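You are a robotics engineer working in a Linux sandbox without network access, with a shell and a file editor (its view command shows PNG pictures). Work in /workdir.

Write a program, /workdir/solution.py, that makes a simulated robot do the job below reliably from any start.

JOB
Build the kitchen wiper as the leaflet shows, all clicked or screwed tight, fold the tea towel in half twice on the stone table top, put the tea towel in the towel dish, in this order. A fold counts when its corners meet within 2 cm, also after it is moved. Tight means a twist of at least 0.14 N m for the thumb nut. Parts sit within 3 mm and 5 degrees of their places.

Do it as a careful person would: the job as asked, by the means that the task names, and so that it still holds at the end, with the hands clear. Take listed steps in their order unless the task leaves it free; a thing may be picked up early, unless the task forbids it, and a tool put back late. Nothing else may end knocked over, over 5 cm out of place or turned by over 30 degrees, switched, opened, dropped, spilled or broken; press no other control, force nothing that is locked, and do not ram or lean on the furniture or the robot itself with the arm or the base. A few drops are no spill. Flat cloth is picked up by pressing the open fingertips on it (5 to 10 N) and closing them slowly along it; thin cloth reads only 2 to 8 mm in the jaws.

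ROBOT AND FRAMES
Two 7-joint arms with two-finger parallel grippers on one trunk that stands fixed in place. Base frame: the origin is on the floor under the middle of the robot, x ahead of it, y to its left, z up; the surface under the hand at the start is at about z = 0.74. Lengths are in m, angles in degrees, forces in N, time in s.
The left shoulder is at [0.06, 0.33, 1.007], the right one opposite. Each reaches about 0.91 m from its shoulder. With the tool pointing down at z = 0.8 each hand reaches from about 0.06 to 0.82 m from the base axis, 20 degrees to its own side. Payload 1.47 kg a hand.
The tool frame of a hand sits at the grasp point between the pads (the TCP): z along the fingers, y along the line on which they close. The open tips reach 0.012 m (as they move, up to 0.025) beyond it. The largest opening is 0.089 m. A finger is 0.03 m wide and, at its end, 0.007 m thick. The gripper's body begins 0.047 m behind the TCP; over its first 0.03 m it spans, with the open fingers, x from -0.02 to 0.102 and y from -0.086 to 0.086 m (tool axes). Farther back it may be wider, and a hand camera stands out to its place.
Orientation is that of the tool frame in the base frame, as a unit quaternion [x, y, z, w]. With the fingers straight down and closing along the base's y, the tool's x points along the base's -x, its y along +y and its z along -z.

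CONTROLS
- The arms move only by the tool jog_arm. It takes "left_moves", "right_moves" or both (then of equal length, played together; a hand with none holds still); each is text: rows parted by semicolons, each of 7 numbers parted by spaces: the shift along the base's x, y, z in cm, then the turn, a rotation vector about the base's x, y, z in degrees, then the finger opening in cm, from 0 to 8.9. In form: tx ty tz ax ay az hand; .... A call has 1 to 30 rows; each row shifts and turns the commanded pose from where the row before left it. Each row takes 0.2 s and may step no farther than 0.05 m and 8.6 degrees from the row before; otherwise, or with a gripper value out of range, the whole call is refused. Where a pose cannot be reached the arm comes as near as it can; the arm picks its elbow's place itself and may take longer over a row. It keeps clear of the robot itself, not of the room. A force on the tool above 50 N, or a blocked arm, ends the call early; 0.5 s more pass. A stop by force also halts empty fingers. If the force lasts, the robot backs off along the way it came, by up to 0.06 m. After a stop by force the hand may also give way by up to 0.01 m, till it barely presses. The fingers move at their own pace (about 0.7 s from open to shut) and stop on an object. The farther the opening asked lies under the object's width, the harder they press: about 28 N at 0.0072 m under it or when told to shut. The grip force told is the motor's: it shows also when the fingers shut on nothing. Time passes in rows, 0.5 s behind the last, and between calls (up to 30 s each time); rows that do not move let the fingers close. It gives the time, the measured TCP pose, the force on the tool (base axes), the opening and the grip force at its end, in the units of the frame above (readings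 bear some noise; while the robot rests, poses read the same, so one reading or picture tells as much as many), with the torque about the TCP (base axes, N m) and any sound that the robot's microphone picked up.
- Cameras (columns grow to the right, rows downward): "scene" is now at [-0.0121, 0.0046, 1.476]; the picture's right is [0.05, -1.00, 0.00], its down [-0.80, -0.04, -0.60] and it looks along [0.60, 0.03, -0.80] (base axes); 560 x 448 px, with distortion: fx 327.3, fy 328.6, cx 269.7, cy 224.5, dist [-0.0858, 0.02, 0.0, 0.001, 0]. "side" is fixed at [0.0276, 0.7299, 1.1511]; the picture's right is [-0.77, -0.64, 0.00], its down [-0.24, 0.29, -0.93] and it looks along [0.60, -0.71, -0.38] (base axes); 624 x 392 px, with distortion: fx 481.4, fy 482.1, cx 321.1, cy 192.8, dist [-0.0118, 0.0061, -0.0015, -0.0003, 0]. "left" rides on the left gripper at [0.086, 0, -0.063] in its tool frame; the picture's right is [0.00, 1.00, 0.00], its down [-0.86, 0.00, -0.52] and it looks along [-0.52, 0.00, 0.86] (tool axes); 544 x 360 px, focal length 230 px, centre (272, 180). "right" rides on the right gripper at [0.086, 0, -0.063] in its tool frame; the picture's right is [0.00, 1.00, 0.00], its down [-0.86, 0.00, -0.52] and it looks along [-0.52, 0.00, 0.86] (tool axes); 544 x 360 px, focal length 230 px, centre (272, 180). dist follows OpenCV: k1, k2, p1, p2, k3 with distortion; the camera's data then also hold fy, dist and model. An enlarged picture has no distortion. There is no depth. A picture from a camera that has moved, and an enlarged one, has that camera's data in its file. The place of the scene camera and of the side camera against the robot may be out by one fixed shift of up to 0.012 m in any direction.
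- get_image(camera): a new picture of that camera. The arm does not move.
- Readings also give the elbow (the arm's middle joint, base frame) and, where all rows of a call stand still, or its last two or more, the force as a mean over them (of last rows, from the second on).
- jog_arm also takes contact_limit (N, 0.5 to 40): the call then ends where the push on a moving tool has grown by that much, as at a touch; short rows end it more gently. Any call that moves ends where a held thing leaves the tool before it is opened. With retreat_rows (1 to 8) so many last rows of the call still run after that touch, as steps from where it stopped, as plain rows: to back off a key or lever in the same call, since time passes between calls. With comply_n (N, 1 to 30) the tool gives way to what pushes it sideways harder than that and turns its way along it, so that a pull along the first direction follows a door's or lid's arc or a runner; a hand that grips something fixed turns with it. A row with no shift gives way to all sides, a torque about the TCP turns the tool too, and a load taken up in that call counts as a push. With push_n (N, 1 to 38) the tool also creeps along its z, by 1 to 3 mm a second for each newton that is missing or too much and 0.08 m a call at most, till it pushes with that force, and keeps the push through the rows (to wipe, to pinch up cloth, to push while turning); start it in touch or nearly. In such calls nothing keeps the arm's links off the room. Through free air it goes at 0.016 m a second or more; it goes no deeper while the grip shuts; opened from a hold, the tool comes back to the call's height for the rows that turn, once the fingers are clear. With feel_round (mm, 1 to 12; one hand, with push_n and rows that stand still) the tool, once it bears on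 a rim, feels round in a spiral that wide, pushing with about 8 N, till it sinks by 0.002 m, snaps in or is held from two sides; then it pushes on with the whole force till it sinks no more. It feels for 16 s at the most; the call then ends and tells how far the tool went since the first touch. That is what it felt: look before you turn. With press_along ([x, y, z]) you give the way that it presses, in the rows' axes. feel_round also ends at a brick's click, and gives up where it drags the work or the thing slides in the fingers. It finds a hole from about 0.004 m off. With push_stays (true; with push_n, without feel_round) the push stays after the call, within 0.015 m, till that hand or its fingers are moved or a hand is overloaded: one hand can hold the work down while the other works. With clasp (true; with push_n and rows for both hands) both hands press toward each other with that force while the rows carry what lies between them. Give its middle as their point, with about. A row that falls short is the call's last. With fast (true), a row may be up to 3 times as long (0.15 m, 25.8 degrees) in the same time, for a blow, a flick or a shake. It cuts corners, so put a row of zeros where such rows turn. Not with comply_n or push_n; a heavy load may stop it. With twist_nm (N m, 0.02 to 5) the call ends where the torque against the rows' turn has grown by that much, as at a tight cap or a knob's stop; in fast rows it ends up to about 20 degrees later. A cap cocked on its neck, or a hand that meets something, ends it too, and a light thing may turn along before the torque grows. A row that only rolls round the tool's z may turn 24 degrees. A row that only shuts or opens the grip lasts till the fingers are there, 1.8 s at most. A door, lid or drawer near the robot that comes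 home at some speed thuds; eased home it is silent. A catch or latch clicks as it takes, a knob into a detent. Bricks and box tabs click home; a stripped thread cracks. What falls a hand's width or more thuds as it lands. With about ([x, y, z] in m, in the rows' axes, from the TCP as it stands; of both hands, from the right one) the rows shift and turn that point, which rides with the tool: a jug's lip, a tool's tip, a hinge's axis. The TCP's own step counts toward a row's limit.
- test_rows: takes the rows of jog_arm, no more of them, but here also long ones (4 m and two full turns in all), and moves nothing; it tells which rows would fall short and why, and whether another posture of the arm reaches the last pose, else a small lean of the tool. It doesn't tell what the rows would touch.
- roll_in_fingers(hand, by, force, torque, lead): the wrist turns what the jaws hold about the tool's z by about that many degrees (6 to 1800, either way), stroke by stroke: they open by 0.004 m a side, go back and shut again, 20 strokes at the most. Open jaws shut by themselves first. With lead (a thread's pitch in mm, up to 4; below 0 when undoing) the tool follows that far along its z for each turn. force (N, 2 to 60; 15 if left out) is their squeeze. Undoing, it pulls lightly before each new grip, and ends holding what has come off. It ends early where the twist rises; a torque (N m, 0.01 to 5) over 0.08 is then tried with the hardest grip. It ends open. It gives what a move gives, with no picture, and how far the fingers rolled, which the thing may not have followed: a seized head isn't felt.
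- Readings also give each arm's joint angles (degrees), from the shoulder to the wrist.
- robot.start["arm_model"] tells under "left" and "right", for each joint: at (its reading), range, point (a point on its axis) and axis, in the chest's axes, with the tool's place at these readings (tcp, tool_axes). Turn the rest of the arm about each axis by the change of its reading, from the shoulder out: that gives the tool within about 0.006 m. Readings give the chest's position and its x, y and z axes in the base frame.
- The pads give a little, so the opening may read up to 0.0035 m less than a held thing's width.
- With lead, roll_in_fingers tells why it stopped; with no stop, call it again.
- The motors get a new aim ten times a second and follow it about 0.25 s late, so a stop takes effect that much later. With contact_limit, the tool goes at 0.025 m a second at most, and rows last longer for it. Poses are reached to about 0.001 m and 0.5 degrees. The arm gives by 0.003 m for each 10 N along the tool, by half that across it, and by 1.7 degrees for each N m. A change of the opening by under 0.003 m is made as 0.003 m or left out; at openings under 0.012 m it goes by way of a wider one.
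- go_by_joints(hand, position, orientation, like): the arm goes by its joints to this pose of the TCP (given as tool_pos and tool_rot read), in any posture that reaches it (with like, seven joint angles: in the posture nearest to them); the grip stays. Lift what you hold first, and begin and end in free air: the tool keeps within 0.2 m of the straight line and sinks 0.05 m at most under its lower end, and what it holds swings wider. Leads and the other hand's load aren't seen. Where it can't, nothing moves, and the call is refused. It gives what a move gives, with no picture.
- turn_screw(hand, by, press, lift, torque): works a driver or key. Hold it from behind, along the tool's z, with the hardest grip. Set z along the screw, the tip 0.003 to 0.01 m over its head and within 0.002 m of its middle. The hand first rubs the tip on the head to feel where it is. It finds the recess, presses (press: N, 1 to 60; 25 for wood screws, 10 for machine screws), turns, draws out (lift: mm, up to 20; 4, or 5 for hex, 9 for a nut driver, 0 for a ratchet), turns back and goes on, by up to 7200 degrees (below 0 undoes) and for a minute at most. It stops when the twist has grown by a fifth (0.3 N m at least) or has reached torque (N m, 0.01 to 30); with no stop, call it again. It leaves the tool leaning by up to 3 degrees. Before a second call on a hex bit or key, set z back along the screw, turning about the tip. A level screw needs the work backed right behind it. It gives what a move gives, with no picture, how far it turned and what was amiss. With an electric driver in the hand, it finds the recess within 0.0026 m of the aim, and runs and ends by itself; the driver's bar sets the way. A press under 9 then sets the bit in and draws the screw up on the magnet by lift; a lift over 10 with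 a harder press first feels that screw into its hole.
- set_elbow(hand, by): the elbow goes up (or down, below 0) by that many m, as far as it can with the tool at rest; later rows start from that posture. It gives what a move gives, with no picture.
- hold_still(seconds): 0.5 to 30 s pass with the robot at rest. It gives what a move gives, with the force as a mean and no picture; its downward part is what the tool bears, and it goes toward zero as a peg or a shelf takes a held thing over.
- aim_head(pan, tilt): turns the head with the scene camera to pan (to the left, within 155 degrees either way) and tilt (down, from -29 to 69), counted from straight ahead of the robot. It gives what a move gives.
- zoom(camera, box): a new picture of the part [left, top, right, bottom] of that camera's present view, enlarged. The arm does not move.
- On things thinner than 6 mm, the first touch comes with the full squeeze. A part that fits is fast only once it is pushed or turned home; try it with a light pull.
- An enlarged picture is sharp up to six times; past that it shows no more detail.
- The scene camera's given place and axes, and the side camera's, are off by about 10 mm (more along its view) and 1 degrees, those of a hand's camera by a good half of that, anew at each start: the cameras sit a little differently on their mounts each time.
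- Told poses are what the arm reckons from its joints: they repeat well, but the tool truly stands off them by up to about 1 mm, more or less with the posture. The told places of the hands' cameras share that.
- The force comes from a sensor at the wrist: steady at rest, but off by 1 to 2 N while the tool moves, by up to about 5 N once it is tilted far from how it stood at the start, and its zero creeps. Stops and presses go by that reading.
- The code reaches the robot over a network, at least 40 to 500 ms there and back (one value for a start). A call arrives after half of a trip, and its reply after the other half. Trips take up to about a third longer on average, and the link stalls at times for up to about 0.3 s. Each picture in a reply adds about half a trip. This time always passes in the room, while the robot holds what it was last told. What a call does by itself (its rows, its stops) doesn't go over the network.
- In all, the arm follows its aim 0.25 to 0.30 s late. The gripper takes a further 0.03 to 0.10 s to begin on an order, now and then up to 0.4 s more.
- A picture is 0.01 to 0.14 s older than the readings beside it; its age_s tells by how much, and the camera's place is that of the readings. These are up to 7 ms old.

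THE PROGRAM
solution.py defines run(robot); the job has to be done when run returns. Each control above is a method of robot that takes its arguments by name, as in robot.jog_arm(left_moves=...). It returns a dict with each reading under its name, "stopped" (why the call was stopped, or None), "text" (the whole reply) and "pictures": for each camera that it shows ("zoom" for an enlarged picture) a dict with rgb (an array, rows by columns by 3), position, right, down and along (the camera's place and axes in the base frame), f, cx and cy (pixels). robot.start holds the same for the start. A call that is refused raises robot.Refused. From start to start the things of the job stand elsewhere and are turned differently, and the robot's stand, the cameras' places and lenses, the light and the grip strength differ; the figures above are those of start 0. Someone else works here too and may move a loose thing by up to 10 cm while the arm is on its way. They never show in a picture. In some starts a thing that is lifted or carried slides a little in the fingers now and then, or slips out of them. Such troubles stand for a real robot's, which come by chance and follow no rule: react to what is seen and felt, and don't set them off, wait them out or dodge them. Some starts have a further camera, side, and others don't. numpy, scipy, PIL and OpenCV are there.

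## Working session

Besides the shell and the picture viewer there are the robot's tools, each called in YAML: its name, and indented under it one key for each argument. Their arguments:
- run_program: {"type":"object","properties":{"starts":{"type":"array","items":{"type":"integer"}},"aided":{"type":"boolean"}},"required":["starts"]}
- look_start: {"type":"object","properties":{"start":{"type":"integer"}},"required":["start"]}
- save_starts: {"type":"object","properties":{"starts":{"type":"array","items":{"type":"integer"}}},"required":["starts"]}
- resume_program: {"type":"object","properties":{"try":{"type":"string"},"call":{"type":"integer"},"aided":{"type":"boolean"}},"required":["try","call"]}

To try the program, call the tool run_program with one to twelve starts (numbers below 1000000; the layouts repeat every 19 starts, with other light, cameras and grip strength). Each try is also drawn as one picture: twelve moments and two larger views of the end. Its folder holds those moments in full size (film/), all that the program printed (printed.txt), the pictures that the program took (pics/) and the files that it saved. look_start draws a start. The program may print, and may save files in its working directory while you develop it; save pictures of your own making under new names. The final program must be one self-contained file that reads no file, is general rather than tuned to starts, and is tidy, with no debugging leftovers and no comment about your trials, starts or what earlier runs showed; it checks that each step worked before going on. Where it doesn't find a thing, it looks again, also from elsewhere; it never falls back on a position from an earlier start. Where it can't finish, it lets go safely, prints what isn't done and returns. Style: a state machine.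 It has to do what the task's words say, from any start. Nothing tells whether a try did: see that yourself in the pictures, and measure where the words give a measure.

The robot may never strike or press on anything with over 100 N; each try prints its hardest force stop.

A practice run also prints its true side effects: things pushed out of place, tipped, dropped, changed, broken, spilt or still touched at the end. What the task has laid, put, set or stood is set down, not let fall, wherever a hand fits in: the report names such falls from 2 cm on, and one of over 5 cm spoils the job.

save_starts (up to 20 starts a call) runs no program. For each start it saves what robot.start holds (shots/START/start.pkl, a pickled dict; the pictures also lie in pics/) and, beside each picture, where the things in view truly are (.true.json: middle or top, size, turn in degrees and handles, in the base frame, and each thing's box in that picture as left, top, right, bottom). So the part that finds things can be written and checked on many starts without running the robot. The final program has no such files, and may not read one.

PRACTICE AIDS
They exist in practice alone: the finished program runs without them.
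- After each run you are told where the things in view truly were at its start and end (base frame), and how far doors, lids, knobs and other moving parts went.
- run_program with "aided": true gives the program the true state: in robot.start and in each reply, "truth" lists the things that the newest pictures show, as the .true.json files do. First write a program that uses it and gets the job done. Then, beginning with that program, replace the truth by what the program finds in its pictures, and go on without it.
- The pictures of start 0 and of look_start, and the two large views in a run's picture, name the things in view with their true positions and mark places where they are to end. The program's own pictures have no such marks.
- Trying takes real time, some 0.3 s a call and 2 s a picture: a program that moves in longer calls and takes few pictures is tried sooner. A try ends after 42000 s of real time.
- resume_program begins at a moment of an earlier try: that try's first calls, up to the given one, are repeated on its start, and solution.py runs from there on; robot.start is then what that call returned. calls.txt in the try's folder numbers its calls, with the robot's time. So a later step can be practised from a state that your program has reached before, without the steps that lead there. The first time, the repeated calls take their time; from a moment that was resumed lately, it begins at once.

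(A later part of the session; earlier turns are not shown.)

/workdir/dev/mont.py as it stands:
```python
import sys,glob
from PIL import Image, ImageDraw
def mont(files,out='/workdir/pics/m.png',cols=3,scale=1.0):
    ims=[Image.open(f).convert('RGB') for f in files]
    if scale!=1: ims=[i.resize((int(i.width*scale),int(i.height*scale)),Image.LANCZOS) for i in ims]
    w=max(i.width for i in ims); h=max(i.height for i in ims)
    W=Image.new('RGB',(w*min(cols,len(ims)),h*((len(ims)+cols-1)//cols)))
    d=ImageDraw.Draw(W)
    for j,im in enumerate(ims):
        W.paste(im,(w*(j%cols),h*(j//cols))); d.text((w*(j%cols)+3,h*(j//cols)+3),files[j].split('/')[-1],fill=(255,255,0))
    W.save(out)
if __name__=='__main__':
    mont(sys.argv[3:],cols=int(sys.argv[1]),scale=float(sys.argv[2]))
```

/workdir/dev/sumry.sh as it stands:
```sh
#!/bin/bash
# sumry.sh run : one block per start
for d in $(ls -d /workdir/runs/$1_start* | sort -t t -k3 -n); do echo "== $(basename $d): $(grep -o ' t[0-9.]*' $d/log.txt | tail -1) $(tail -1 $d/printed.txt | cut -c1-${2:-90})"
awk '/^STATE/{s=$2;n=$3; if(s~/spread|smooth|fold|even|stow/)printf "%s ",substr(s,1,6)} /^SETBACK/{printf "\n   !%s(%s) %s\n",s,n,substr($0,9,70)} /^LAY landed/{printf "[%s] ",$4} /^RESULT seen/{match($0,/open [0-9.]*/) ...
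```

```bash
cd /workdir/dev; cat p3_parts.py
```

```text
# ---------------------------------------------------------------- the wiper's parts
# All parts have z = 0 at their underside. In the head's frame x runs along the head and y
# towards the end of the handle. Lengths in this section are in mm.

STUDS, PEGS = (-24, 24), (-108, -68, 68, 108)
PAD_PEGS, EYE = (102, 138), 186


def rounded_section(y, half_width, bottom, top, radius):
    """A cross-section of the handle, with rounded corners."""
    return np.array([[side * (half_width - radius + radius * math.cos(angle)), y,
                      level + way * radius * math.sin(angle)]
                     for side in (-1, 1) for way, level in ((-1, bottom + radius), (1, top - radius))
                     for angle in np.radians([0, 30, 60, 90])]) * MM


def stud(x, bottom):
    return turned([(2.9, bottom), (2.9, 32.5), (1.8, 34)], x, count=12)


def peg(x, bottom):
    return turned([(3, bottom), (3, 25), (2.2, 25.8)], x, count=12)


HEAD_PLATE = np.vstack([block((-120, 120), (-15, 15), (1, 6)), block((-119, 119), (-14, 14), (0, 7))])
SEATED_BAR = np.vstack([block((-120, 120), (-14.5,), (11, 19)), block((-120, 120), (14.5,), (18, 19))])
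STRIP_LIP = block((-120.5, 120.5), (15, 20), (0, 11))
HANDLE_SOLIDS = [
    np.vstack([block((-36.9, 36.9), (-14.5, 14.3), (19.3, 24)), block((-11, 11), (44.8,), (19.3, 24))]),
    np.vstack([rounded_section(y, 10.6, 8.5, 24, 1.5) for y in (36.8, 68)]),
    np.vstack([rounded_section(y, half, 0, 24, 5.5)
               for y, half in ((62, 11.2), (100, 16.9), (140.5, 16.9), (171.6, 13.6))]),
    turned([(16, 0), (16, 15.6)], 0, EYE)]


@dataclass(frozen=True, eq=False)
class Kind:
    """A kind of part: how it looks, where its body is, and how it is gripped."""

    name: str
    count: int
    shape: Shape
    body: list
    colour: str
    height: float
    grip_width: float
    grip_point: tuple = (0, 0)
    grip_floor: float = 0.8
    grip_offsets: tuple = (0, -9, 9)
    long_axis: float = None
    grip_yaw: float = 0
    reversible: bool = False
    shaded_shape: Shape = None

    @property
    def close_shape(self):
        """Its look on the work, in the shade of the hand."""
        return self.shaded_shape or self.shape

    @property
    def is_round(self):
        return self.long_axis is None

    def tops(self):
        """Points that cover the top of each of its solids."""
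        points = []
        for solid in self.body:
            outline = solid[hull_order(solid[:, :2] / MM), :2]
            grid = np.stack(np.meshgrid(*(np.linspace(low, high, math.ceil((high - low) / 0.003) + 1)
                                          for low, high in zip(outline.min(axis=0), outline.max(axis=0)))), axis=-1)
            grid = np.vstack([outline, grid.reshape(-1, 2)])
            grid = grid[inside_convex(outline / MM, grid / MM, 0.1)]
            points.append(np.c_[grid, np.full(len(grid), solid[:, 2].max())])
        return np.vstack(points)


def round_kind(name, count, profile, mixes, colour, shape=None, **grip):
    solid = turned(profile)
    radii, heights = zip(*profile)
    return Kind(name, count, shape or Shape([solid], mixes), [solid], colour, max(heights),
                2 * max(radii), **grip)


ALONG_BAR = (0, -35, 35, -70, 70)
HEAD = Kind("wiper head", 1,
            Shape([HEAD_PLATE] + [peg(x, 7) for x in PEGS], (RED,), blinds=[stud(x, 7) for x in STUDS],
                  details=[Shape([stud(x, 7) for x in STUDS], (STEEL,))]),
            [HEAD_PLATE] + [stud(x, 7) for x in STUDS] + [peg(x, 7) for x in PEGS],
            "red", 7, 53.8, grip_floor=12, long_axis=0, grip_yaw=90, reversible=True)
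STRIP = Kind("rubber strip", 1,
             Shape([block((-120.5, 120.5), (-28, 17), (4,))], (BLUE,),
                   [ring(3.65, 4, x) for x in STUDS + PEGS], [STRIP_LIP]),
             [block((-120.5, 120.5), (-28, 20), (0, 4)), STRIP_LIP],
             "blue", 4, 4, grip_point=(0, 18), grip_floor=5, grip_offsets=ALONG_BAR, long_axis=0)
BAR = Kind("clamp bar", 1,
           Shape([block((-120, 120), (-14.5, 14.5), (0, 8))], (RED,),
                 [ring(3.6, 8, x) for x in STUDS + PEGS]),
           [block((-120, 120), (-14.5, 14.5), (0, 8))], "red", 8, 29, grip_offsets=ALONG_BAR,
           long_axis=0, reversible=True)
HANDLE = Kind("wiper handle", 1,
              Shape(HANDLE_SOLIDS, (RED,), [ring(3.7, 24, x) for x in STUDS] + [ring(7.9, 15.5, 0, EYE)]),
              HANDLE_SOLIDS, "red", 20, 34, grip_point=(0, 120), grip_floor=4, long_axis=90, grip_yaw=90)
BUTTON = round_kind("black button", 4, [(7.9, 0), (7.9, 8.8), (6, 10.8)], (DARK,), "black", grip_floor=2)
NUT = round_kind("thumb nut", 2, [(10.65, 0), (10.65, 12)], (YELLOW,), "yellow",
                 shaded_shape=Shape([turned([(10.65, 0), (10.65, 12)])], (YELLOW, STEEL, DARK)))
PAD = round_kind("grip pad", 2, [(12.5, 0), (12.5, 8), (10.7, 9.8)], ((-2, 0, 2), DARK), "blue")
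EYELET_SOLIDS = [turned([(7, 0), (7.6, 0.8), (7.6, 10)]), turned([(10.8, 10), (10.8, 17.4), (10.2, 18)])]
EYELET = round_kind("hanging eyelet", 1, [(10.8, 0), (10.8, 18)], (), "white", grip_floor=11.5,
                    shape=Shape([ring(10.75, 17.6)], (BRIGHT,), [ring(4.4, 17)]),
                    shaded_shape=Shape(EYELET_SOLIDS, (BRIGHT, DARK, STEEL)))
DISH_SOLID = np.vstack([ring(radius, z, x, y, 24) for x, y in itertools.product((-57, 57), (-20, 20))
                        for radius, z in ((77, 33), (77, 30), (63, 0))])
DISH = Kind("towel dish", 1, Shape([DISH_SOLID], (DARK,), play=1.5 * MM),
            [DISH_SOLID, block((-160, 160), (-35, 35), (28, 36))], "black", 33, 194, long_axis=0, reversible=True)
KINDS = (HEAD, STRIP, BAR, HANDLE, BUTTON, NUT, PAD, EYELET)


@dataclass(eq=False)
class Part:
    kind: Kind
    frame: Frame
    merit: float = 0.0

    @property
    def middle(self):
        return self.frame.world(np.array([*self.kind.grip_point, self.kind.height / 2]) * MM)

    @property
    def solids(self):
        return [self.frame.world(points) for points in self.kind.body]

    @property
    def tops(self):
        return self.frame.world(self.kind.tops)

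    def covers(self, point):
        return np.hypot(*(self.tops - point)[:, :2].T).min() < 4 * MM


@dataclass(frozen=True, eq=False)
class Seat:
    """A step of the leaflet: a part's place on the head, and the turns that it may have there.

    `entry` is the height over that place at which the part first meets its pegs, and `rest` the
    greatest height at which it is on them. `aside` is where to hold it so that the hand camera
    can see past it, and `press_at` where the fingers can press on it without meeting the handle.
    """

    kind: Kind
    place: tuple
    turns: tuple
    entry: float
    rest: float
    aside: tuple = (0, 0, 0)
    press_at: tuple = (0, 0, 0)

    def frames(self, head):
        return [head @ Frame.level(np.array(self.place) * MM, turn) for turn in self.turns]

    @property
    def solids(self):
        return Part(self.kind, self.frames(NO_ERROR)[0]).solids


ANY_TURN = (0, 90, 180, 270)
SEATS = [Seat(STRIP, (0, 0, 7), (0,), 27, 3, (0, -48, 0)),
         Seat(BAR, (0, 0, 11), (0, 180), 23, 8, (0, -48, 0)),
         *(Seat(BUTTON, (x, 0, 19), (90, 270), 7, 3.5) for x in (-68, 68, -108, 108)),
         Seat(HANDLE, (0, 0, 0), (0,), 15, 3, (0, -110, 25)),
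         *(Seat(NUT, (x, 0, 24), ANY_TURN, 10, 8) for x in STUDS),
         *(Seat(PAD, (0, y, 24), (90, 270), 5, 3) for y in PAD_PEGS),
         Seat(EYELET, (0, EYE, 6), (90, 270), 10, 7.5, press_at=(0, 6, 0))]
HANDLE_STEP = [seat.kind for seat in SEATS].index(HANDLE)


def work_kind(count):
    """The wiper after so many steps, known by the outline of its uppermost long parts."""
    if count == 0:
        return HEAD
    added = [solid for seat in SEATS[:count] for solid in seat.solids]
    small = [solid for seat in SEATS[:count] if seat.kind.is_round for solid in seat.solids]
    posts = [stud(x, 11) for x in STUDS] + [peg(x, 11) for x in PEGS]
    wiper = replace(HEAD, name="wiper", body=HEAD.body + added, grip_floor=21)
    if count == 1:
        shape = Shape([block((-120.5, 120.5), (-28, 17), (11,)), added[1]], (BLUE,), blinds=posts,
                      details=[Shape([peg(x, 11) for x in PEGS], (RED,))])
        return replace(wiper, shape=shape, colour="blue", height=11, reversible=False)
    if count <= HANDLE_STEP:
        details = [Shape([stud(x, 19) for x in STUDS], (STEEL,)), Shape(small, (DARK,))][:1 + bool(small)]
        return replace(wiper, shape=Shape([SEATED_BAR], (RED,), blinds=posts + small, details=details), height=19)
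    shape = Shape([SEATED_BAR] + HANDLE_SOLIDS, (RED,), blinds=posts + small,
                  details=[Shape(small[:4], (DARK,))], play=1.5 * MM)
    if count == HANDLE_STEP + 1:
        return replace(wiper, shape=shape, height=20, long_axis=90, grip_floor=26, reversible=False)
    return replace(HANDLE, name="wiper", body=wiper.body, shape=shape)


WORK_KINDS = [work_kind(count) for count in range(len(SEATS) + 1)]


def bearer_shape(step):
    """The outline of what bears the seat of a step; the handle has some play on the studs."""
    whole = WORK_KINDS[step].shape
    if step <= HANDLE_STEP:
        return whole
    if SEATS[step].kind is NUT:
        return replace(whole, solids=[SEATED_BAR], blinds=whole.blinds + HANDLE_SOLIDS, play=0.0)
    return Shape(HANDLE_SOLIDS, (RED,), blinds=whole.blinds + [SEATED_BAR])


# ---------------------------------------------------------------- finding things


def disc(radius):
    span = np.arange(-math.ceil(radius), math.ceil(radius) + 1)
    return (np.hypot(*np.meshgrid(span, span)) <= radius).astype(np.uint8)


class Plan:
    """A view redrawn as seen from straight above; rows run along x and columns along y."""

    def __init__(self, view, low, high, z, step=MM, blinds=()):
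        self.low, self.z, self.step = np.array(low[:2], float), z, step
        rows, columns = (np.arange(a, b, step) for a, b in zip(low[:2], high[:2]))
        points = np.stack(np.broadcast_arrays(rows[:, None], columns, z), axis=-1)
        u, v = np.moveaxis(view.project(points).astype(np.float32), -1, 0)
        free = np.full(view.rgb.shape[:2], 255, np.uint8)
        for blind in [*view.blinds, *blinds]:
            cv2.fillConvexPoly(free, np.clip(view.hull(blind), -2e4, 2e4).astype(np.int32), 0)
        rays = points - view.camera.pos
        self.slant = np.hypot(rays[..., 0], rays[..., 1]) / -rays[..., 2]
        self.seen = (self.slant < 2.2) & (cv2.remap(free, u, v, cv2.INTER_LINEAR) == 255)
        shrink = max(0.5, 0.4 * step / view.pixel_size(view.on_level(view.size / 2, z)))
        self.raw = cv2.remap(cv2.GaussianBlur(view.colour, (0, 0), shrink), u, v, cv2.INTER_LINEAR)
        self.colour = self.raw / self.bare_top()

    def take_in(self, other):
        """Take over what another plan of the same area shows from more nearly above."""
        better = other.seen & (~self.seen | (other.slant < self.slant))
        for layer in ("raw", "colour", "slant", "seen"):
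            getattr(self, layer)[better] = getattr(other, layer)[better]
        return self

    def bare_top(self):
        """The colour that the table top has at each place, shadows included."""
        red, green, blue = np.moveaxis(self.raw, -1, 0)
        stone = self.seen & (green > 0.62) & (abs(red - green) < 0.08) & (abs(blue - green + 0.03) < 0.1)
        size = (int(0.07 / self.step) | 1,) * 2
        weight = stone.astype(np.float32)
        total = cv2.blur(self.raw * weight[..., None], size)
        return (total + 0.02) / (cv2.blur(weight, size)[..., None] + 0.02)

    def point(self, column, row):
        return np.array([*(self.low + self.step * np.array([row, column])), self.z])

    def points(self, mask):
        return np.c_[self.low + self.step * np.argwhere(mask), np.full(int(mask.sum()), self.z)]

    def pixels(self, points):
        return ((np.asarray(points)[..., :2] - self.low) / self.step)[..., ::-1]

    def under(self, points):
        """The mask of what lies under the convex hull of the points."""
        hull = cv2.convexHull(self.pixels(points).round().astype(np.int32))
        return cv2.fillConvexPoly(np.zeros(self.seen.shape, np.uint8), hull, 1) > 0

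    def sample(self, mask, points):
        """A mask's values at these points; it is empty beyond the plan."""
        columns, rows = np.moveaxis(self.pixels(points), -1, 0)
        return ndimage.map_coordinates(mask, [rows, columns], order=0)

    def mask(self, colour):
        red, green, blue = np.moveaxis(self.colour, -1, 0)
        if colour == "red":
            found = (red - green > 0.3) & (green - blue < 0.28) & (red > 1.45 * green)
        elif colour == "yellow":
            found = (green - blue > 0.28) & (red > 0.97 * green)
        elif colour == "blue":
            found = blue - red > 0.09 + 0.05 * green
        elif colour == "green":
            found = (green - red > 0.025 * (green + 0.1)) & (green - blue > 0.11 * (green + 0.1)) & (green < 0.8)
        elif colour == "dull":
            found = (green < 0.68) & (red < green + 0.06)
        elif colour == "black":
            found = (self.colour.max(axis=2) < 0.58) & (red < green + 0.1) & (blue > 0.8 * green)
        else:
            found = self.white_rings()
        return found & self.seen

    def white_rings(self):
        """Discs round the places where a bright ring encloses a darker hole."""
        light = self.colour[..., 2] * 0.5 + self.colour[..., 1] * 0.5
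        scale = MM / self.step
        hole, inner, outer = (np.pad(disc(r * scale), math.ceil(10 * scale) - math.ceil(r * scale))
                              .astype(np.float32) for r in (3, 6, 10))
        band = (outer - inner) / (outer - inner).sum()
        rim = cv2.filter2D(light, -1, band)
        unevenness = np.sqrt(np.maximum(cv2.filter2D(light ** 2, -1, band) - rim ** 2, 0))
        depth = rim - cv2.filter2D(light, -1, hole / hole.sum())
        tint = cv2.filter2D(abs(self.colour[..., 0] - self.colour[..., 2]), -1, band)
        cores = (rim > 1.04) & (depth > 0.2 + unevenness) & (tint < 0.2)
        return cv2.dilate(cores.astype(np.uint8), disc(9 * scale)) > 0


def blobs(mask, smallest, largest=np.inf):
    """The connected patches of a mask whose area in pixels lies between the bounds."""
    count, labels, stats, _ = cv2.connectedComponentsWithStats(mask.astype(np.uint8))
    return [labels == index for index in range(1, count)
            if smallest <= stats[index, cv2.CC_STAT_AREA] <= largest]


def round_guesses(kind, plan):
    radius = kind.grip_width / 2 * MM / plan.step
    mask = cv2.morphologyEx(plan.mask(kind.colour).astype(np.uint8), cv2.MORPH_CLOSE, disc(radius / 3))
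    mask = cv2.morphologyEx(mask, cv2.MORPH_OPEN, disc(radius / 2))
    for blob in blobs(mask, 1.2 * radius ** 2, 9 * radius ** 2):
        yield Frame.level(at_height(plan.points(blob).mean(axis=0), TABLE_Z))


def main_directions(plan, blob):
    """The bearings of a patch's long axis and of its longest straight sides."""
    points = plan.points(blob)[:, :2]
    directions = [bearing(np.linalg.eigh(np.cov(points.T))[1][:, 1])]
    contour = max(cv2.findContours(blob.astype(np.uint8), cv2.RETR_EXTERNAL, cv2.CHAIN_APPROX_NONE)[0], key=len)
    corners = cv2.approxPolyDP(contour, 6 * MM / plan.step, True)[:, 0, ::-1] * plan.step
    for side in sorted(np.roll(corners, 1, axis=0) - corners, key=np.linalg.norm, reverse=True)[:6]:
        if np.linalg.norm(side) > 0.06 and all(abs(wrap(bearing(side) - known, 180)) > 4 for known in directions):
            directions.append(bearing(side))
    return directions


def long_guesses(kind, plan):
    """Slide the part's footprint over each large patch of its colour."""
    mask = cv2.morphologyEx(plan.mask(kind.colour).astype(np.uint8), cv2.MORPH_CLOSE, disc(2 * MM / plan.step))
    half = round(0.21 / plan.step)
    for blob in blobs(mask, 0.0025 / plan.step ** 2):
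        signs = np.where(blob, 1.0, -1.0 * (plan.seen & (mask == 0))).astype(np.float32)
        left, top, width, height = cv2.boundingRect(blob.astype(np.uint8))
        signs = np.pad(signs, 2 * half)[top:top + height + 4 * half, left:left + width + 4 * half]
        guesses = []
        for direction, flip in itertools.product(main_directions(plan, blob), (0, 180)):
            turn = Frame.level([0, 0, 0], direction - kind.long_axis + flip)
            footprint = np.zeros((2 * half + 1,) * 2, np.uint8)
            for solid in kind.shape.solids:
                pixels = turn.world(solid)[:, 1::-1] / plan.step + half
                cv2.fillConvexPoly(footprint, pixels[hull_order(pixels)].round().astype(np.int32), 1)
            stencil = 1.5 * footprint - 0.5 * cv2.dilate(footprint, disc(8 * MM / plan.step))
            scores = cv2.matchTemplate(signs, stencil.astype(np.float32), cv2.TM_CCORR)
            _, score, _, (column, row) = cv2.minMaxLoc(scores / abs(stencil).sum())
            place = plan.point(left + column - half, top + row - half)
            guesses.append((score, Frame(at_height(place, TABLE_Z), turn.axes)))
        guesses.sort(key=lambda guess: -guess[0])
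        for score, frame in guesses[:1 if kind.long_axis else 4]:
            if score > max(0.42, guesses[0][0] - 0.15):
                yield frame


def has_studs(view, frame):
    """Tells the head, with two grey studs among its red pegs, from the clamp bar."""
    def redness(xs):
        pixels = view.project(frame.world(block(xs, (0,), (11, 14, 17))))
        columns, rows = pixels[view.shows(pixels)].round().astype(int).T
        red, green, _ = view.colour[rows, columns].T
        return np.mean((red - green) / (red + green + 0.1)) if len(rows) else np.nan
    return bool(redness(PEGS) - redness(STUDS) > 0.17)


def find_parts(view, kinds, low, high, blinds=(), freedom=ON_TABLE):
    """The parts of these kinds that the view shows between two corners of the table."""
    found, plans = [], {}
    for kind in kinds:
        z = TABLE_Z + (kind.height if kind is EYELET or not kind.is_round else kind.height / 2) * MM
        style = (round(z / 0.01), MM if kind.is_round else 2 * MM)
        if style not in plans:
            plans[style] = Plan(view, low, high, z, style[1], blinds)
        guesses = (round_guesses if kind.is_round else long_guesses)(kind, plans[style])
        parts = [Part(kind, *fit_shape(kind.shape, guess, [view], freedom,
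                                       (2.5 if kind.is_round else 6) * MM, blinds)) for guess in guesses]
        for part in sorted(parts, key=lambda part: -part.merit):
            repeated = any(other.kind is kind and distance(other.middle, part.middle) < 0.02 for other in found)
            mistaken = kind in (HEAD, BAR) and has_studs(view, part.frame) != (kind is HEAD)
            if part.merit > 0.5 and not repeated and not mistaken:
                found.append(part)
    return found


def mount_error(parts, views, measured=False):
    """How a hand camera really sits, so that all its views agree on where the parts lie.

    The parts' places are solved for as well, unless they have been measured before.
    """
    matches = []
    for (index, part), view in itertools.product(enumerate(parts), views):
        frame, merit = fit_shape(part.kind.shape, part.frame, [view], (20, 20, 15, 0.7, 0.7, 10), 12 * MM)
        match = Match.find(view, part.kind.shape, frame, MM)
        if merit > 0.6 and len(match.points) > 60:
            matches.append((index, match))

    def misses(values):
        error = nudged(NO_ERROR, values[:6])
        placed = [nudged(part.frame, [0, 0, 0, 0, 0, 0] if measured else [x, y, 0, 0, 0, yaw])
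                  for part, (x, y, yaw) in zip(parts, values[6:].reshape(-1, 3))]
        return np.concatenate([match.misses(placed[index], match.view.told @ error) for index, match in matches]
                              + [0.01 * values])

    if len({match.view.told.pos.tobytes() for _, match in matches}) < (2 if measured else 3):
        raise Setback("too few clear views to find out how the hand camera sits")
    values = optimize.least_squares(misses, np.zeros(6 + 3 * len(parts)), loss="soft_l1").x
    result = optimize.least_squares(misses, values, loss="cauchy", f_scale=0.5)
    if np.median(abs(result.fun)) > 0.6:
        raise Setback("the views of the hand camera do not agree")
    return nudged(NO_ERROR, result.x[:6])
```

```bash
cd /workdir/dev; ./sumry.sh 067
```

```text
== 067_start5:  t732.4 Not done: fitting the black button, fitting the wiper handle, fitting the thumb nut, fitti
   !fit_part(3) the black button slipped out of the fingers
   !take_part(5) the black button is no longer where it was
   !take_part(5) the black button is no longer where it was
   !find_on_work(5) a black button is missing
   !take_part(5) the black button is no longer where it was
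   !take_part(5) the black button is no longer where it was
   !find_on_work(5) a black button is missing
   !take_part(5) the black button is no longer where it was
== 067_start6:  t The wiper is built, and the folded tea towel lies in its dish.
   !fit_part(9) the grip pad does not go on
.40 spread .45 spread .62 spread .69 spread .72 spread .72 spread .70 spread .71 spread .98 smooth .98 smooth .99 smooth fold_l .50 fold_c [9] .24 stow_t [12] .24 
== 067_start9:  t Not done: the first fold, the second fold, putting the tea towel in its dish.
   !fit_part(7) the thumb nut does not sit well in the fingers
   !check_part(11) the hanging eyelet is not in its place
   !check_part(11) the hanging eyelet is not in its place
.39 spread .45 spread .58 spread .74 spread .72 spread .78 spread 
   !spread_towel(12) the right hand did not pinch up the towel
.75 spread .66 spread 
   !spread_towel(12) the towel seems to have been moved
.66 spread 
== 067_start10:  t621.2 Not done: fitting the clamp bar, fitting the black button, fitting the black button, fitti
   !fit_part(1) the clamp bar slipped out of the fingers
   !take_part(1) the fingers met something on their way to the clamp bar
   !take_part(1) the fingers met something on their way to the clamp bar
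   !take_part(1) the fingers met something on their way to the clamp bar
   !take_part(1) the fingers met something on their way to the clamp bar
   !take_part(1) the fingers met something on their way to the clamp bar
   !take_part(1) the fingers met something on their way to the clamp bar
== 067_start11:  t The wiper is built, and the folded tea towel lies in its dish.
   !fit_part(4) the black button did not get where it was carried
.37 spread .43 spread .84 smooth 
   !smooth_towel(12) the left hand did not get where it was sent
.84 smooth .94 smooth .98 smooth fold_l .50 fold_c [5] .24 stow_t [12] .24 
== 067_start12:  t The wiper is built, and the folded tea towel lies in its dish.
.36 spread .39 spread .87 smooth .95 spread .95 smooth .98 smooth .99 smooth fold_l .49 fold_c [7] .24 stow_t [9] .24 
== 067_start16:  t The wiper is built, and the folded tea towel lies in its dish.
   !take_part(1) the fingers met something on their way to the clamp bar
.39 spread .46 spread .78 spread .97 smooth .98 smooth .99 smooth fold_l .50 fold_c [8] .24 stow_t [10] .24 
== 067_start20:  t The wiper is built, and the folded tea towel lies in its dish.
.40 spread .46 spread .56 spread .62 spread .88 spread .97 smooth .98 smooth .99 smooth .99 smooth fold_l .50 fold_c [10] .26 stow_t [11] .26 
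== 067_start21:  t Not done: the first fold, the second fold, putting the tea towel in its dish.
   !check_part(7) the thumb nut is not in its place
   !check_part(7) the wiper is no longer where it was
   !check_part(7) the wiper is no longer where it was
   !check_part(11) the hanging eyelet is not in its place
.41 spread .45 spread 
   !spread_towel(12) the left hand did not pinch up the towel
.49 spread .57 spread .80 smooth .89 smooth .98 smooth .99 smooth fold_l .50 fold_c 
   !fold_crosswise(12) the fingers gathered only the upper layer of the towel
.47 spread 
== 067_start23:  t Not done: the first fold, the second fold, putting the tea towel in its dish.
   !fit_part(5) the black button does not go on
.37 spread .64 spread .64 spread .70 spread .76 spread .38 spread .37 spread 
   !spread_towel(12) the towel seems to have been moved
.39 spread .39 spread .40 spread .35 spread .35 spread .37 spread .39 spread .40 spread .33 spread 
== 067_start32:  t The wiper is built, and the folded tea towel lies in its dish.
.40 spread .40 spread .64 spread .76 spread .99 smooth .99 smooth fold_l .50 fold_c [8] .24 stow_t [9] .25 
== 067_start33:  t The wiper is built, and the folded tea towel lies in its dish.
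   !fit_part(1) the clamp bar slipped out of the fingers
   !take_part(8) the thumb nut is no longer where it was
.40 spread .45 spread 
   !spread_towel(12) the right hand lost the towel
.73 spread 
   !spread_towel(12) the towel seems to have been moved
.72 spread .75 spread .79 spread 
   !spread_towel(12) the towel seems to have been moved
.79 spread .86 smooth .99 smooth .00 smooth fold_l .50 fold_c [7] .25 stow_t [17] .26 
```

```bash
cd /workdir/runs/067_start5; ls | head -30; grep -n -B14 -A3 'SETBACK the black button slipped' log.txt | cut -c1-220; grep -n -A16 'STATE recover' log.txt | grep -v zoom | head -5;  grep -n 'black button' log.txt | cut -c1-170 | head -50
```

```text
calls.txt
ck0039.pkl
ck0051.pkl
ck0069.pkl
ck0087.pkl
ck0105.pkl
ck0112.pkl
ck0131.pkl
ck0158.pkl
ck0176.pkl
ck0182.pkl
ck0214.pkl
ck0220.pkl
ck0257.pkl
ck0287.pkl
ck0293.pkl
ck0311.pkl
ck0318.pkl
ck0355.pkl
ck0385.pkl
film
film.png
log.txt
pics
printed.txt
solution.py
165-105 zoom left [226, 169, 320, 231]
166-  follow 0.97 1 0.97 [1.2239 0.7136 2.0182] [0. 0. 0.]
167-CHECKPOINT 105 plan
168-STATE plan 3 
169-STATE take_part 3 black button
170-106 t179.5 jog_ l 17  [0.6955 0.1044 0.8122] y-110.0 l0.3 F [ 0.4 -0.3  0.1] Tz 0.0 g 0.0289 0.0 J-132/127 
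171-107 zoom left [221, 154, 320, 220]
172-  follow 0.99 1 0.99 [-0.6182  0.7409  0.    ] [0.  0.  0.4]
173-108 t180.7 jog_ l 1  [0.695  0.1043 0.8035] y-110.0 l0.3 F [ 0.1 -0.2 -0.2] Tz -0.01 g 0.0289 0.0 J-132/127 
174-109 t183.0 jog_ l 8 {'contact_limit': 5} [0.695  0.1054 0.7669] y-110.0 l0.3 F [ 0.4 -0.2  0.4] Tz -0.01 g 0.0289 0.1 J-132/128 
175-110 t184.7 jog_ l 1  [0.6948 0.1053 0.7673] y-110.0 l0.2 F [ 0.1 -0.2 -0.3] Tz 0.0 g 0.0156 19.3 J-132/129 
176-111 t185.7 jog_ l 2  [0.6945 0.1057 0.7753] y-110.0 l0.2 F [ 0.1 -0.3  0. ] Tz -0.01 g 0.0156 19.1 J-132/129 
177-STATE fit_part 3 
178-112 t189.5 jog_ l 23  [0.4724 0.07   0.7935] y-155.2 l0.2 F [ 0.2  0.1 -0.1] Tz -0.01 g 0.0082 0.9 J-93/123 stopped in row 16 (left hand): the held thing left the tool; the commanded pose is now the measured one
179:SETBACK the black button slipped out of the fingers
180-CHECKPOINT 112 recover
181-STATE recover 3 
182-113 t190.4 jog_ l 1  [0.4718 0.0698 0.8298] y-155.0 l0.1 F [ 0.  -0.2 -0.2] Tz -0.01 g 0.0086 0.6 J-88/117 
181:STATE recover 3 
182-113 t190.4 jog_ l 1  [0.4718 0.0698 0.8298] y-155.0 l0.1 F [ 0.  -0.2 -0.2] Tz -0.01 g 0.0086 0.6 J-88/117 
183-114 t194.9 jog_ l 19  [0.36   0.4201 1.0498] y99.8 l0.2 F [ 0.1 -0.1 -0.1] Tz 0.0 g 0.0086 0.6 J-28/9 
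184-115 t196.1 go_b l 1  [0.3599 0.4208 1.0499] y100.0 l0.2 F [ 0.1  0.3 -0.1] Tz 0.0 g 0.0086 0.6 J-15/-1 
185-116 t199.8 jog_ l 15  [0.3599 0.0794 1.0795] y-0.2 l0.4 F [ 0.3  0.  -0.1] Tz 0.0 g 0.0889 0.0 J21/16 heard: thud, thud, thud, thud
48:   black button [0.5907 0.4037 0.74  ] 0.4 1.0 [([0.59, 0.402, 0.745], 100.0, 0)]
49:   black button [0.6951 0.1043 0.74  ] -52.1 1.0 [([0.694, 0.105, 0.745], -165.0, 0)]
50:   black button [0.3392 0.1247 0.74  ] 0.8 1.0 [([0.341, 0.124, 0.745], -37.0, 0)]
51:   black button [0.3666 0.4221 0.74  ] -1.5 1.0 [([0.367, 0.421, 0.745], -46.0, 0)]
138:STATE take_part 2 black button
169:STATE take_part 3 black button
179:SETBACK the black button slipped out of the fingers
202:   black button [0.59   0.4031 0.74  ] 0.4 1.0 [([0.59, 0.402, 0.745], 100.0, 0)]
203:   black button [0.3664 0.4213 0.74  ] 31.0 1.0 [([0.367, 0.421, 0.745], -46.0, 0)]
204:   black button [ 0.7162 -0.1697  0.74  ] -1.9 0.83 []
214:STATE take_part 3 black button
257:STATE take_part 4 black button
288:STATE take_part 5 black button
296:SETBACK the black button is no longer where it was
332:   black button [ 0.5686 -0.0403  0.74  ] 4.5 0.81 []
342:STATE take_part 5 black button
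350:SETBACK the black button is no longer where it was
400:SETBACK a black button is missing
434:   black button [ 0.5696 -0.0401  0.74  ] -5.6 0.86 []
444:STATE take_part 5 black button
452:SETBACK the black button is no longer where it was
474:   black button [ 0.6796 -0.2399  0.74  ] 2.7 0.92 []
484:STATE take_part 5 black button
493:SETBACK the black button is no longer where it was
543:SETBACK a black button is missing
577:   black button [ 0.569  -0.0406  0.74  ] 2.5 0.86 []
587:STATE take_part 5 black button
595:SETBACK the black button is no longer where it was
```

```bash
cd /workdir/runs; grep -l 'left the tool' */log.txt | while read f; do echo "$f: $(awk '/^STATE/{s=$2" "$3} /left the tool/{print s, $1,$2,$4,$5,$6,$7,$8,$9,$10}' $f | cut -c1-90 | head -3 | tr '\n' ';')"; done; ls | cut -d_ -f1 | uniq -c | awk '$1>2{printf "%s:%s ",$2,$1}'
```

```text
010_start16/log.txt:  59 t117.9 l 2 {'push_n': 3} [0.3786 0.0819 0.7644]; 60 t119.8 l 2 {'push_n': 3} [0.379 0.0815 0.7646];
016_start16/log.txt:  225 t359.9 l 2 [0.5139 0.0745 0.7769] y170.0 l0.1;
025_start10/log.txt: fit_part 5 156 t249.0 l 21 [0.5094 0.2803 0.7999] y-168.3 l0.3;
025_start5/log.txt: fit_part 1 77 t138.9 l 22 [0.5783 0.037 0.8225] y98.9 l0.3;fit_part 8 322 t527.9 l 27 [0.5206 0.2394 0.7771] y-153.8 l0.2;
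031_start6/log.txt:  486 t763.0 l 1 [ 0.6368 -0.07 0.7723] y-107.5;
042_start6/log.txt:  564 t909.9 r 13 {'push_n': 10} [ 0.3328 -0.027;
063_start2/log.txt: spread_towel 12 548 t844.4 l 1 [0.5625 0.077 0.773 ] y134.7;
063_start3/log.txt: spread_towel 12 547 t867.9 l 1 [0.401 0.1022 0.7681] y87.2 l0.3;find_dish 12 682 t1126.5 r 25 [ 0.4069 -0.3353 0.9869] y165.1;spread_towel 12 874 t1432.4 l 30 [ 0.5927 -0.1945 1.1699] y112.9;
063_start4/log.txt: spread_towel 12 741 t1358.4 l 1 [0.7128 0.1264 0.7668] y93.0 l0.2;recover 12 861 t1553.8 r 1 [ 0.6886 -0.1073 0.7678] y97.7;
065_start1/log.txt: spread_towel 12 341 t666.0 l 1 [0.7203 0.1071 0.7715] y-178.7 l0.6;
066_start11/log.txt: survey 0 94 t200.1 l 17 [0.3344 0.1744 0.852 ] y145.2;
066_start2/log.txt: spread_towel 12 482 t786.9 l 1 [0.4095 0.1511 0.7719] y180.0 l0.6;
066_start3/log.txt: survey 0 90 t193.3 l 15 [0.2605 0.063 0.8506] y123.6 l0.1;
066_start4/log.txt: spread_towel 12 422 t863.8 l 28 [0.6895 0.1091 0.7679] y90.2 l0.2;spread_towel 12 422 t863.8 r 28 [ 0.6901 -0.1118 0.7691] y90.2;
066_start5/log.txt: survey 0 95 t203.5 l 16 [0.5823 0.1489 0.8562] y159.6 l0.1;
066_start9/log.txt: survey 0 64 t144.9 l 14 [0.3667 0.1318 0.8533] y96.8 l0.4;
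067_start10/log.txt: fit_part 1 67 t130.1 l 19 [0.559 0.1029 0.8119] y94.5 l0.4;
067_start20/log.txt: spread_towel 12 604 t1027.8 l 1 [0.7141 0.095 0.7709] y-101.2 l0.3;
067_start33/log.txt: fit_part 1 77 t143.8 l 27 [0.6018 0.2768 0.797 ] y-89.0;spread_towel 12 635 t950.1 l 25 [0.6752 0.1129 0.7701] y90.3 l0.4;spread_towel 12 635 t950.1 r 25 [ 0.6724 -0.1144 0.7714] y89.8;
067_start5/log.txt: fit_part 3 112 t189.5 l 23 [0.4724 0.07 0.7935] y-155.2 l0.2;
067_start9/log.txt: spread_towel 12 748 t1460.8 l 1 [ 0.4446 -0.1254 0.7715] y-158.6;spread_towel 12 768 t1500.8 r 1 [ 0.6442 -0.0373 0.7716] y-156.5;spread_towel 12 827 t1629.5 r 1 [ 0.7135 -0.1036 0.7714] y-83.8;
006:6 007:4 021:4 022:6 025:12 063:12 064:12 066:12 067:12 
```

```bash
cd /workdir/runs/067_start10; grep -n -B22 -A3 'SETBACK the clamp bar slipped' log.txt | cut -c1-200; grep -n 'clamp bar\|grip pad' log.txt | cut -c1-170 | head -20; grep -n -B8 -m1 'SETBACK the fingers met' log.txt | cut -c1-200
```

```text
83-55 t109.3 jog_ l 16 {'contact_limit': 5} [0.4937 0.0961 0.7773] y-85.4 l0.3 F [ 0.2 -0.3 -0.1] Tz -0.02 g 0.004 26.0 J25/3 
84-  left [-0.4367 -0.6053  0.2567]
85-56 t110.4 jog_ l 1  [0.4937 0.0961 0.7773] y-85.4 l0.3 F [0.1 0.  0.3] Tz 0.0 g 0.0128 0.0 J25/3 
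86-57 t111.3 jog_ l 1  [0.4934 0.0961 0.8065] y-85.4 l0.3 F [ 0.1  0.3 -0.3] Tz 0.01 g 0.0128 0.2 J25/3 
87-STATE check_part 0 
88-58 zoom left [61, 0, 544, 320]
89-  follow 0.98 1 0.98 [-0.6879  0.4914  0.    ] [0.  0.  0.3]
90-CHECKPOINT 58 plan
91-STATE plan 1 
92-STATE take_part 1 clamp bar
93-59 t118.2 jog_ l 30  [0.6227 0.0278 0.8309] y71.7 l0.3 F [-0.1  0.2  0.2] Tz 0.0 g 0.042 0.2 J5/33 
94-60 t119.5 jog_ l 3  [0.6654 0.0263 0.8105] y71.6 l0.4 F [0.2 0.1 0. ] Tz -0.01 g 0.042 0.0 J9/30 
95-61 zoom left [24, 0, 488, 307]
96-  follow 1.0 1 1.0 [0.1976 0.1513 0.    ] [0. 0. 0.]
97-62 t120.6 jog_ l 1  [0.6667 0.0279 0.8029] y71.8 l0.4 F [0.  0.3 0.2] Tz 0.0 g 0.042 0.1 J9/30 
98-63 t122.9 jog_ l 8 {'contact_limit': 5} [0.6665 0.0275 0.7657] y71.8 l0.5 F [0.1 0.  0.3] Tz 0.0 g 0.042 0.1 J10/29 
99-64 t124.2 jog_ l 1  [0.6667 0.0278 0.7658] y71.6 l0.1 F [0.  0.3 0.5] Tz -0.02 g 0.0288 20.5 J9/29 
100-65 t125.2 jog_ l 2  [0.6666 0.0277 0.7741] y71.6 l0.1 F [ 0.   0.3 -0.7] Tz -0.01 g 0.0288 20.3 J9/29 
101-66 zoom left [0, 0, 543, 360]
102-  follow 1.0 1 1.0 [-0.3173  0.0007  0.5868] [-0.1 -0.   0. ]
103-STATE fit_part 1 
104-67 t130.1 jog_ l 19  [0.559  0.1029 0.8119] y94.5 l0.4 F [0.2 0.3 0.2] Tz -0.01 g 0.0152 0.2 J-4/31 stopped in row 19 (left hand): the held thing left the tool; the commanded pose is now the measu
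105:SETBACK the clamp bar slipped out of the fingers
106-CHECKPOINT 67 recover
107-STATE recover 1 
108-68 t130.9 jog_ l 1  [0.5581 0.1032 0.8293] y94.5 l0.4 F [0.3 0.2 0. ] Tz -0.02 g 0.0211 0.0 J-4/32 
46:   clamp bar [0.6668 0.0275 0.74  ] 71.7 0.96 [([0.668, 0.029, 0.744], -108.0, 0)]
54:   grip pad [0.5805 0.1224 0.74  ] 38.4 1.0 [([0.582, 0.124, 0.745], 150.0, 0)]
55:   grip pad [0.5698 0.0438 0.74  ] -1.6 1.0 [([0.571, 0.046, 0.745], -111.0, 0)]
92:STATE take_part 1 clamp bar
105:SETBACK the clamp bar slipped out of the fingers
139:   clamp bar [0.5593 0.1007 0.74  ] 89.9 0.91 [([0.563, 0.104, 0.752], -90.0, 15)]
174:STATE take_part 1 clamp bar
183:SETBACK the fingers met something on their way to the clamp bar
217:   clamp bar [0.562  0.1047 0.74  ] -89.5 0.91 [([0.564, 0.104, 0.753], -89.0, 15)]
230:STATE take_part 1 clamp bar
237:SETBACK the fingers met something on their way to the clamp bar
271:   clamp bar [0.5619 0.1046 0.74  ] 90.4 0.91 [([0.564, 0.104, 0.753], -89.0, 15)]
284:STATE take_part 1 clamp bar
291:SETBACK the fingers met something on their way to the clamp bar
325:   clamp bar [0.5621 0.104  0.74  ] -89.4 0.91 [([0.564, 0.104, 0.753], -89.0, 15)]
338:STATE take_part 1 clamp bar
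345:SETBACK the fingers met something on their way to the clamp bar
379:   clamp bar [0.5627 0.1042 0.74  ] -89.1 0.9 [([0.565, 0.103, 0.753], -89.0, 15)]
392:STATE take_part 1 clamp bar
399:SETBACK the fingers met something on their way to the clamp bar
175-115 t222.5 jog_ l 16  [0.5594 0.099  0.8111] y89.7 l0.3 F [0.  0.2 0.4] Tz 0.0 g 0.0416 0.1 J-11/40 
176-116 zoom left [32, 0, 493, 305]
177-  follow 0.67 6 0.63 [1.9928 7.7479 0.    ] [0.  0.  0.2]
178-117 t224.5 jog_ l 5  [0.5613 0.1087 0.8102] y90.3 l0.0 F [0.  0.2 0.1] Tz 0.0 g 0.0416 0.0 J-12/40 
179-118 zoom left [33, 0, 495, 305]
180-  follow 0.68 6 0.64 [-0.2551 -0.7551  0.    ] [ 0.   0.  -0.1]
181-119 t225.6 jog_ l 1  [0.5607 0.1077 0.8019] y90.3 l0.0 F [0.1 0.4 0.3] Tz -0.01 g 0.0416 0.1 J-11/39 
182-120 t228.0 jog_ l 8 {'contact_limit': 5} [0.5614 0.1076 0.7731] y89.8 l0.3 F [0.1 0.3 0.2] Tz 0.01 g 0.0416 0.0 J-9/36 stopped in row 8 (left hand): TOUCH
183:SETBACK the fingers met something on their way to the clamp bar
```

```bash
cd /workdir/dev; python3 mont.py 5 0.85 ../runs/067_start9/s[0-9]*seen.png; cp ../pics/m.png ../pics/m1.png;  python3 mont.py 5 0.85 ../runs/067_start33/s0[0-9]*seen.png; cp ../pics/m.png ../pics/m2.png; for s in 9 33; do awk '/STATE (find_dish|look_at_towel)/{f=1} f' ../runs/067_start$s/log.txt | grep -e '^  edges' -e '^  lay' -e '^  tow' -e '^  tug' -e SETBACK -e '^  span' | cut -c1-150; echo; done
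```

```text
  edges [(1.97, True, 0.222), (0.91, False, 0.244), (0.66, False, 0.214)]
  tug [ 0.7457 -0.2795  0.741 ] [ 0.7336 -0.2004  0.741 ]
  edges [(2.29, True, 0.259), (0.78, False, 0.227)]
  tow [ 0.6562 -0.2115  0.741 ] [0.589  0.0808 0.741 ] 0.0 0.047
  edges [(2.26, True, 0.259), (1.11, False, 0.321)]
  lay [ 0.673 -0.     0.747] 0 -10 tried 4
  span 0.2293 0.2192
  edges [(1.85, True, 0.255), (0.94, False, 0.265), (0.82, False, 0.231)]
  tow [ 0.744 -0.069  0.741] [ 0.5592 -0.3054  0.741 ] -62.36130811346671 0.301
  edges [(2.09, True, 0.257), (0.87, False, 0.229), (0.78, False, 0.244)]
  lay [ 0.673 -0.     0.747] -360 -114 tried 0
  span 0.2274 0.2174
  edges [(1.89, True, 0.255), (1.83, False, 0.316), (1.77, True, 0.25), (1.33, False, 0.258), (0.97, False, 0.272)]
  lay [ 0.673 -0.     0.747] 0 6 tried 3
SETBACK the right hand did not pinch up the towel
  edges [(2.22, True, 0.255), (1.87, False, 0.319), (1.88, True, 0.257), (1.42, False, 0.225), (0.98, False, 0.274), (0.89, True, 0.179)]
  lay [ 0.673 -0.     0.747] 0 13 tried 2
  span 0.2229 0.2152
  edges [(1.9, True, 0.243), (1.04, False, 0.302), (0.64, False, 0.174)]
SETBACK the towel seems to have been moved

  edges [(1.85, True, 0.222), (0.97, False, 0.262), (0.6, False, 0.216)]
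  tug [ 0.7459 -0.0795  0.741 ] [ 0.7339 -0.0004  0.741 ]
  edges [(2.27, True, 0.258), (0.78, False, 0.23), (0.16, False, 0.155)]
  lay [ 0.675 -0.     0.747] 0 1 tried 5
  span 0.2269 0.2184
SETBACK the right hand lost the towel
  edges [(1.97, True, 0.254), (1.15, False, 0.329), (0.58, False, 0.156)]
SETBACK the towel seems to have been moved
  edges [(1.98, True, 0.254), (1.15, False, 0.329), (0.58, False, 0.157), (0.3, False, 0.27)]
  tow [ 0.6835 -0.032   0.741 ] [ 0.5435 -0.227   0.741 ] -55.69145086504011 0.26
  edges [(2.15, True, 0.254), (1.02, False, 0.327), (0.6, False, 0.159), (0.18, False, 0.162)]
  lay [ 0.675 -0.     0.747] -360 -104 tried 0
  span 0.2237 0.2152
  edges [(1.85, True, 0.258), (1.83, False, 0.315), (0.97, False, 0.271), (0.95, False, 0.259)]
SETBACK the towel seems to have been moved
  edges [(1.86, True, 0.259), (1.78, False, 0.315), (0.97, False, 0.271), (0.95, False, 0.258)]
  tow [0.7031 0.0928 0.741 ] [0.5305 0.2125 0.741 ] 49.70412709252009 0.295
  tow [0.4876 0.0088 0.741 ] [ 0.5729 -0.2156  0.741 ] 38.358784149671095 0.169
  lay [ 0.48  -0.     0.747] -180 1 tried 0
  span 0.3142 0.31
```

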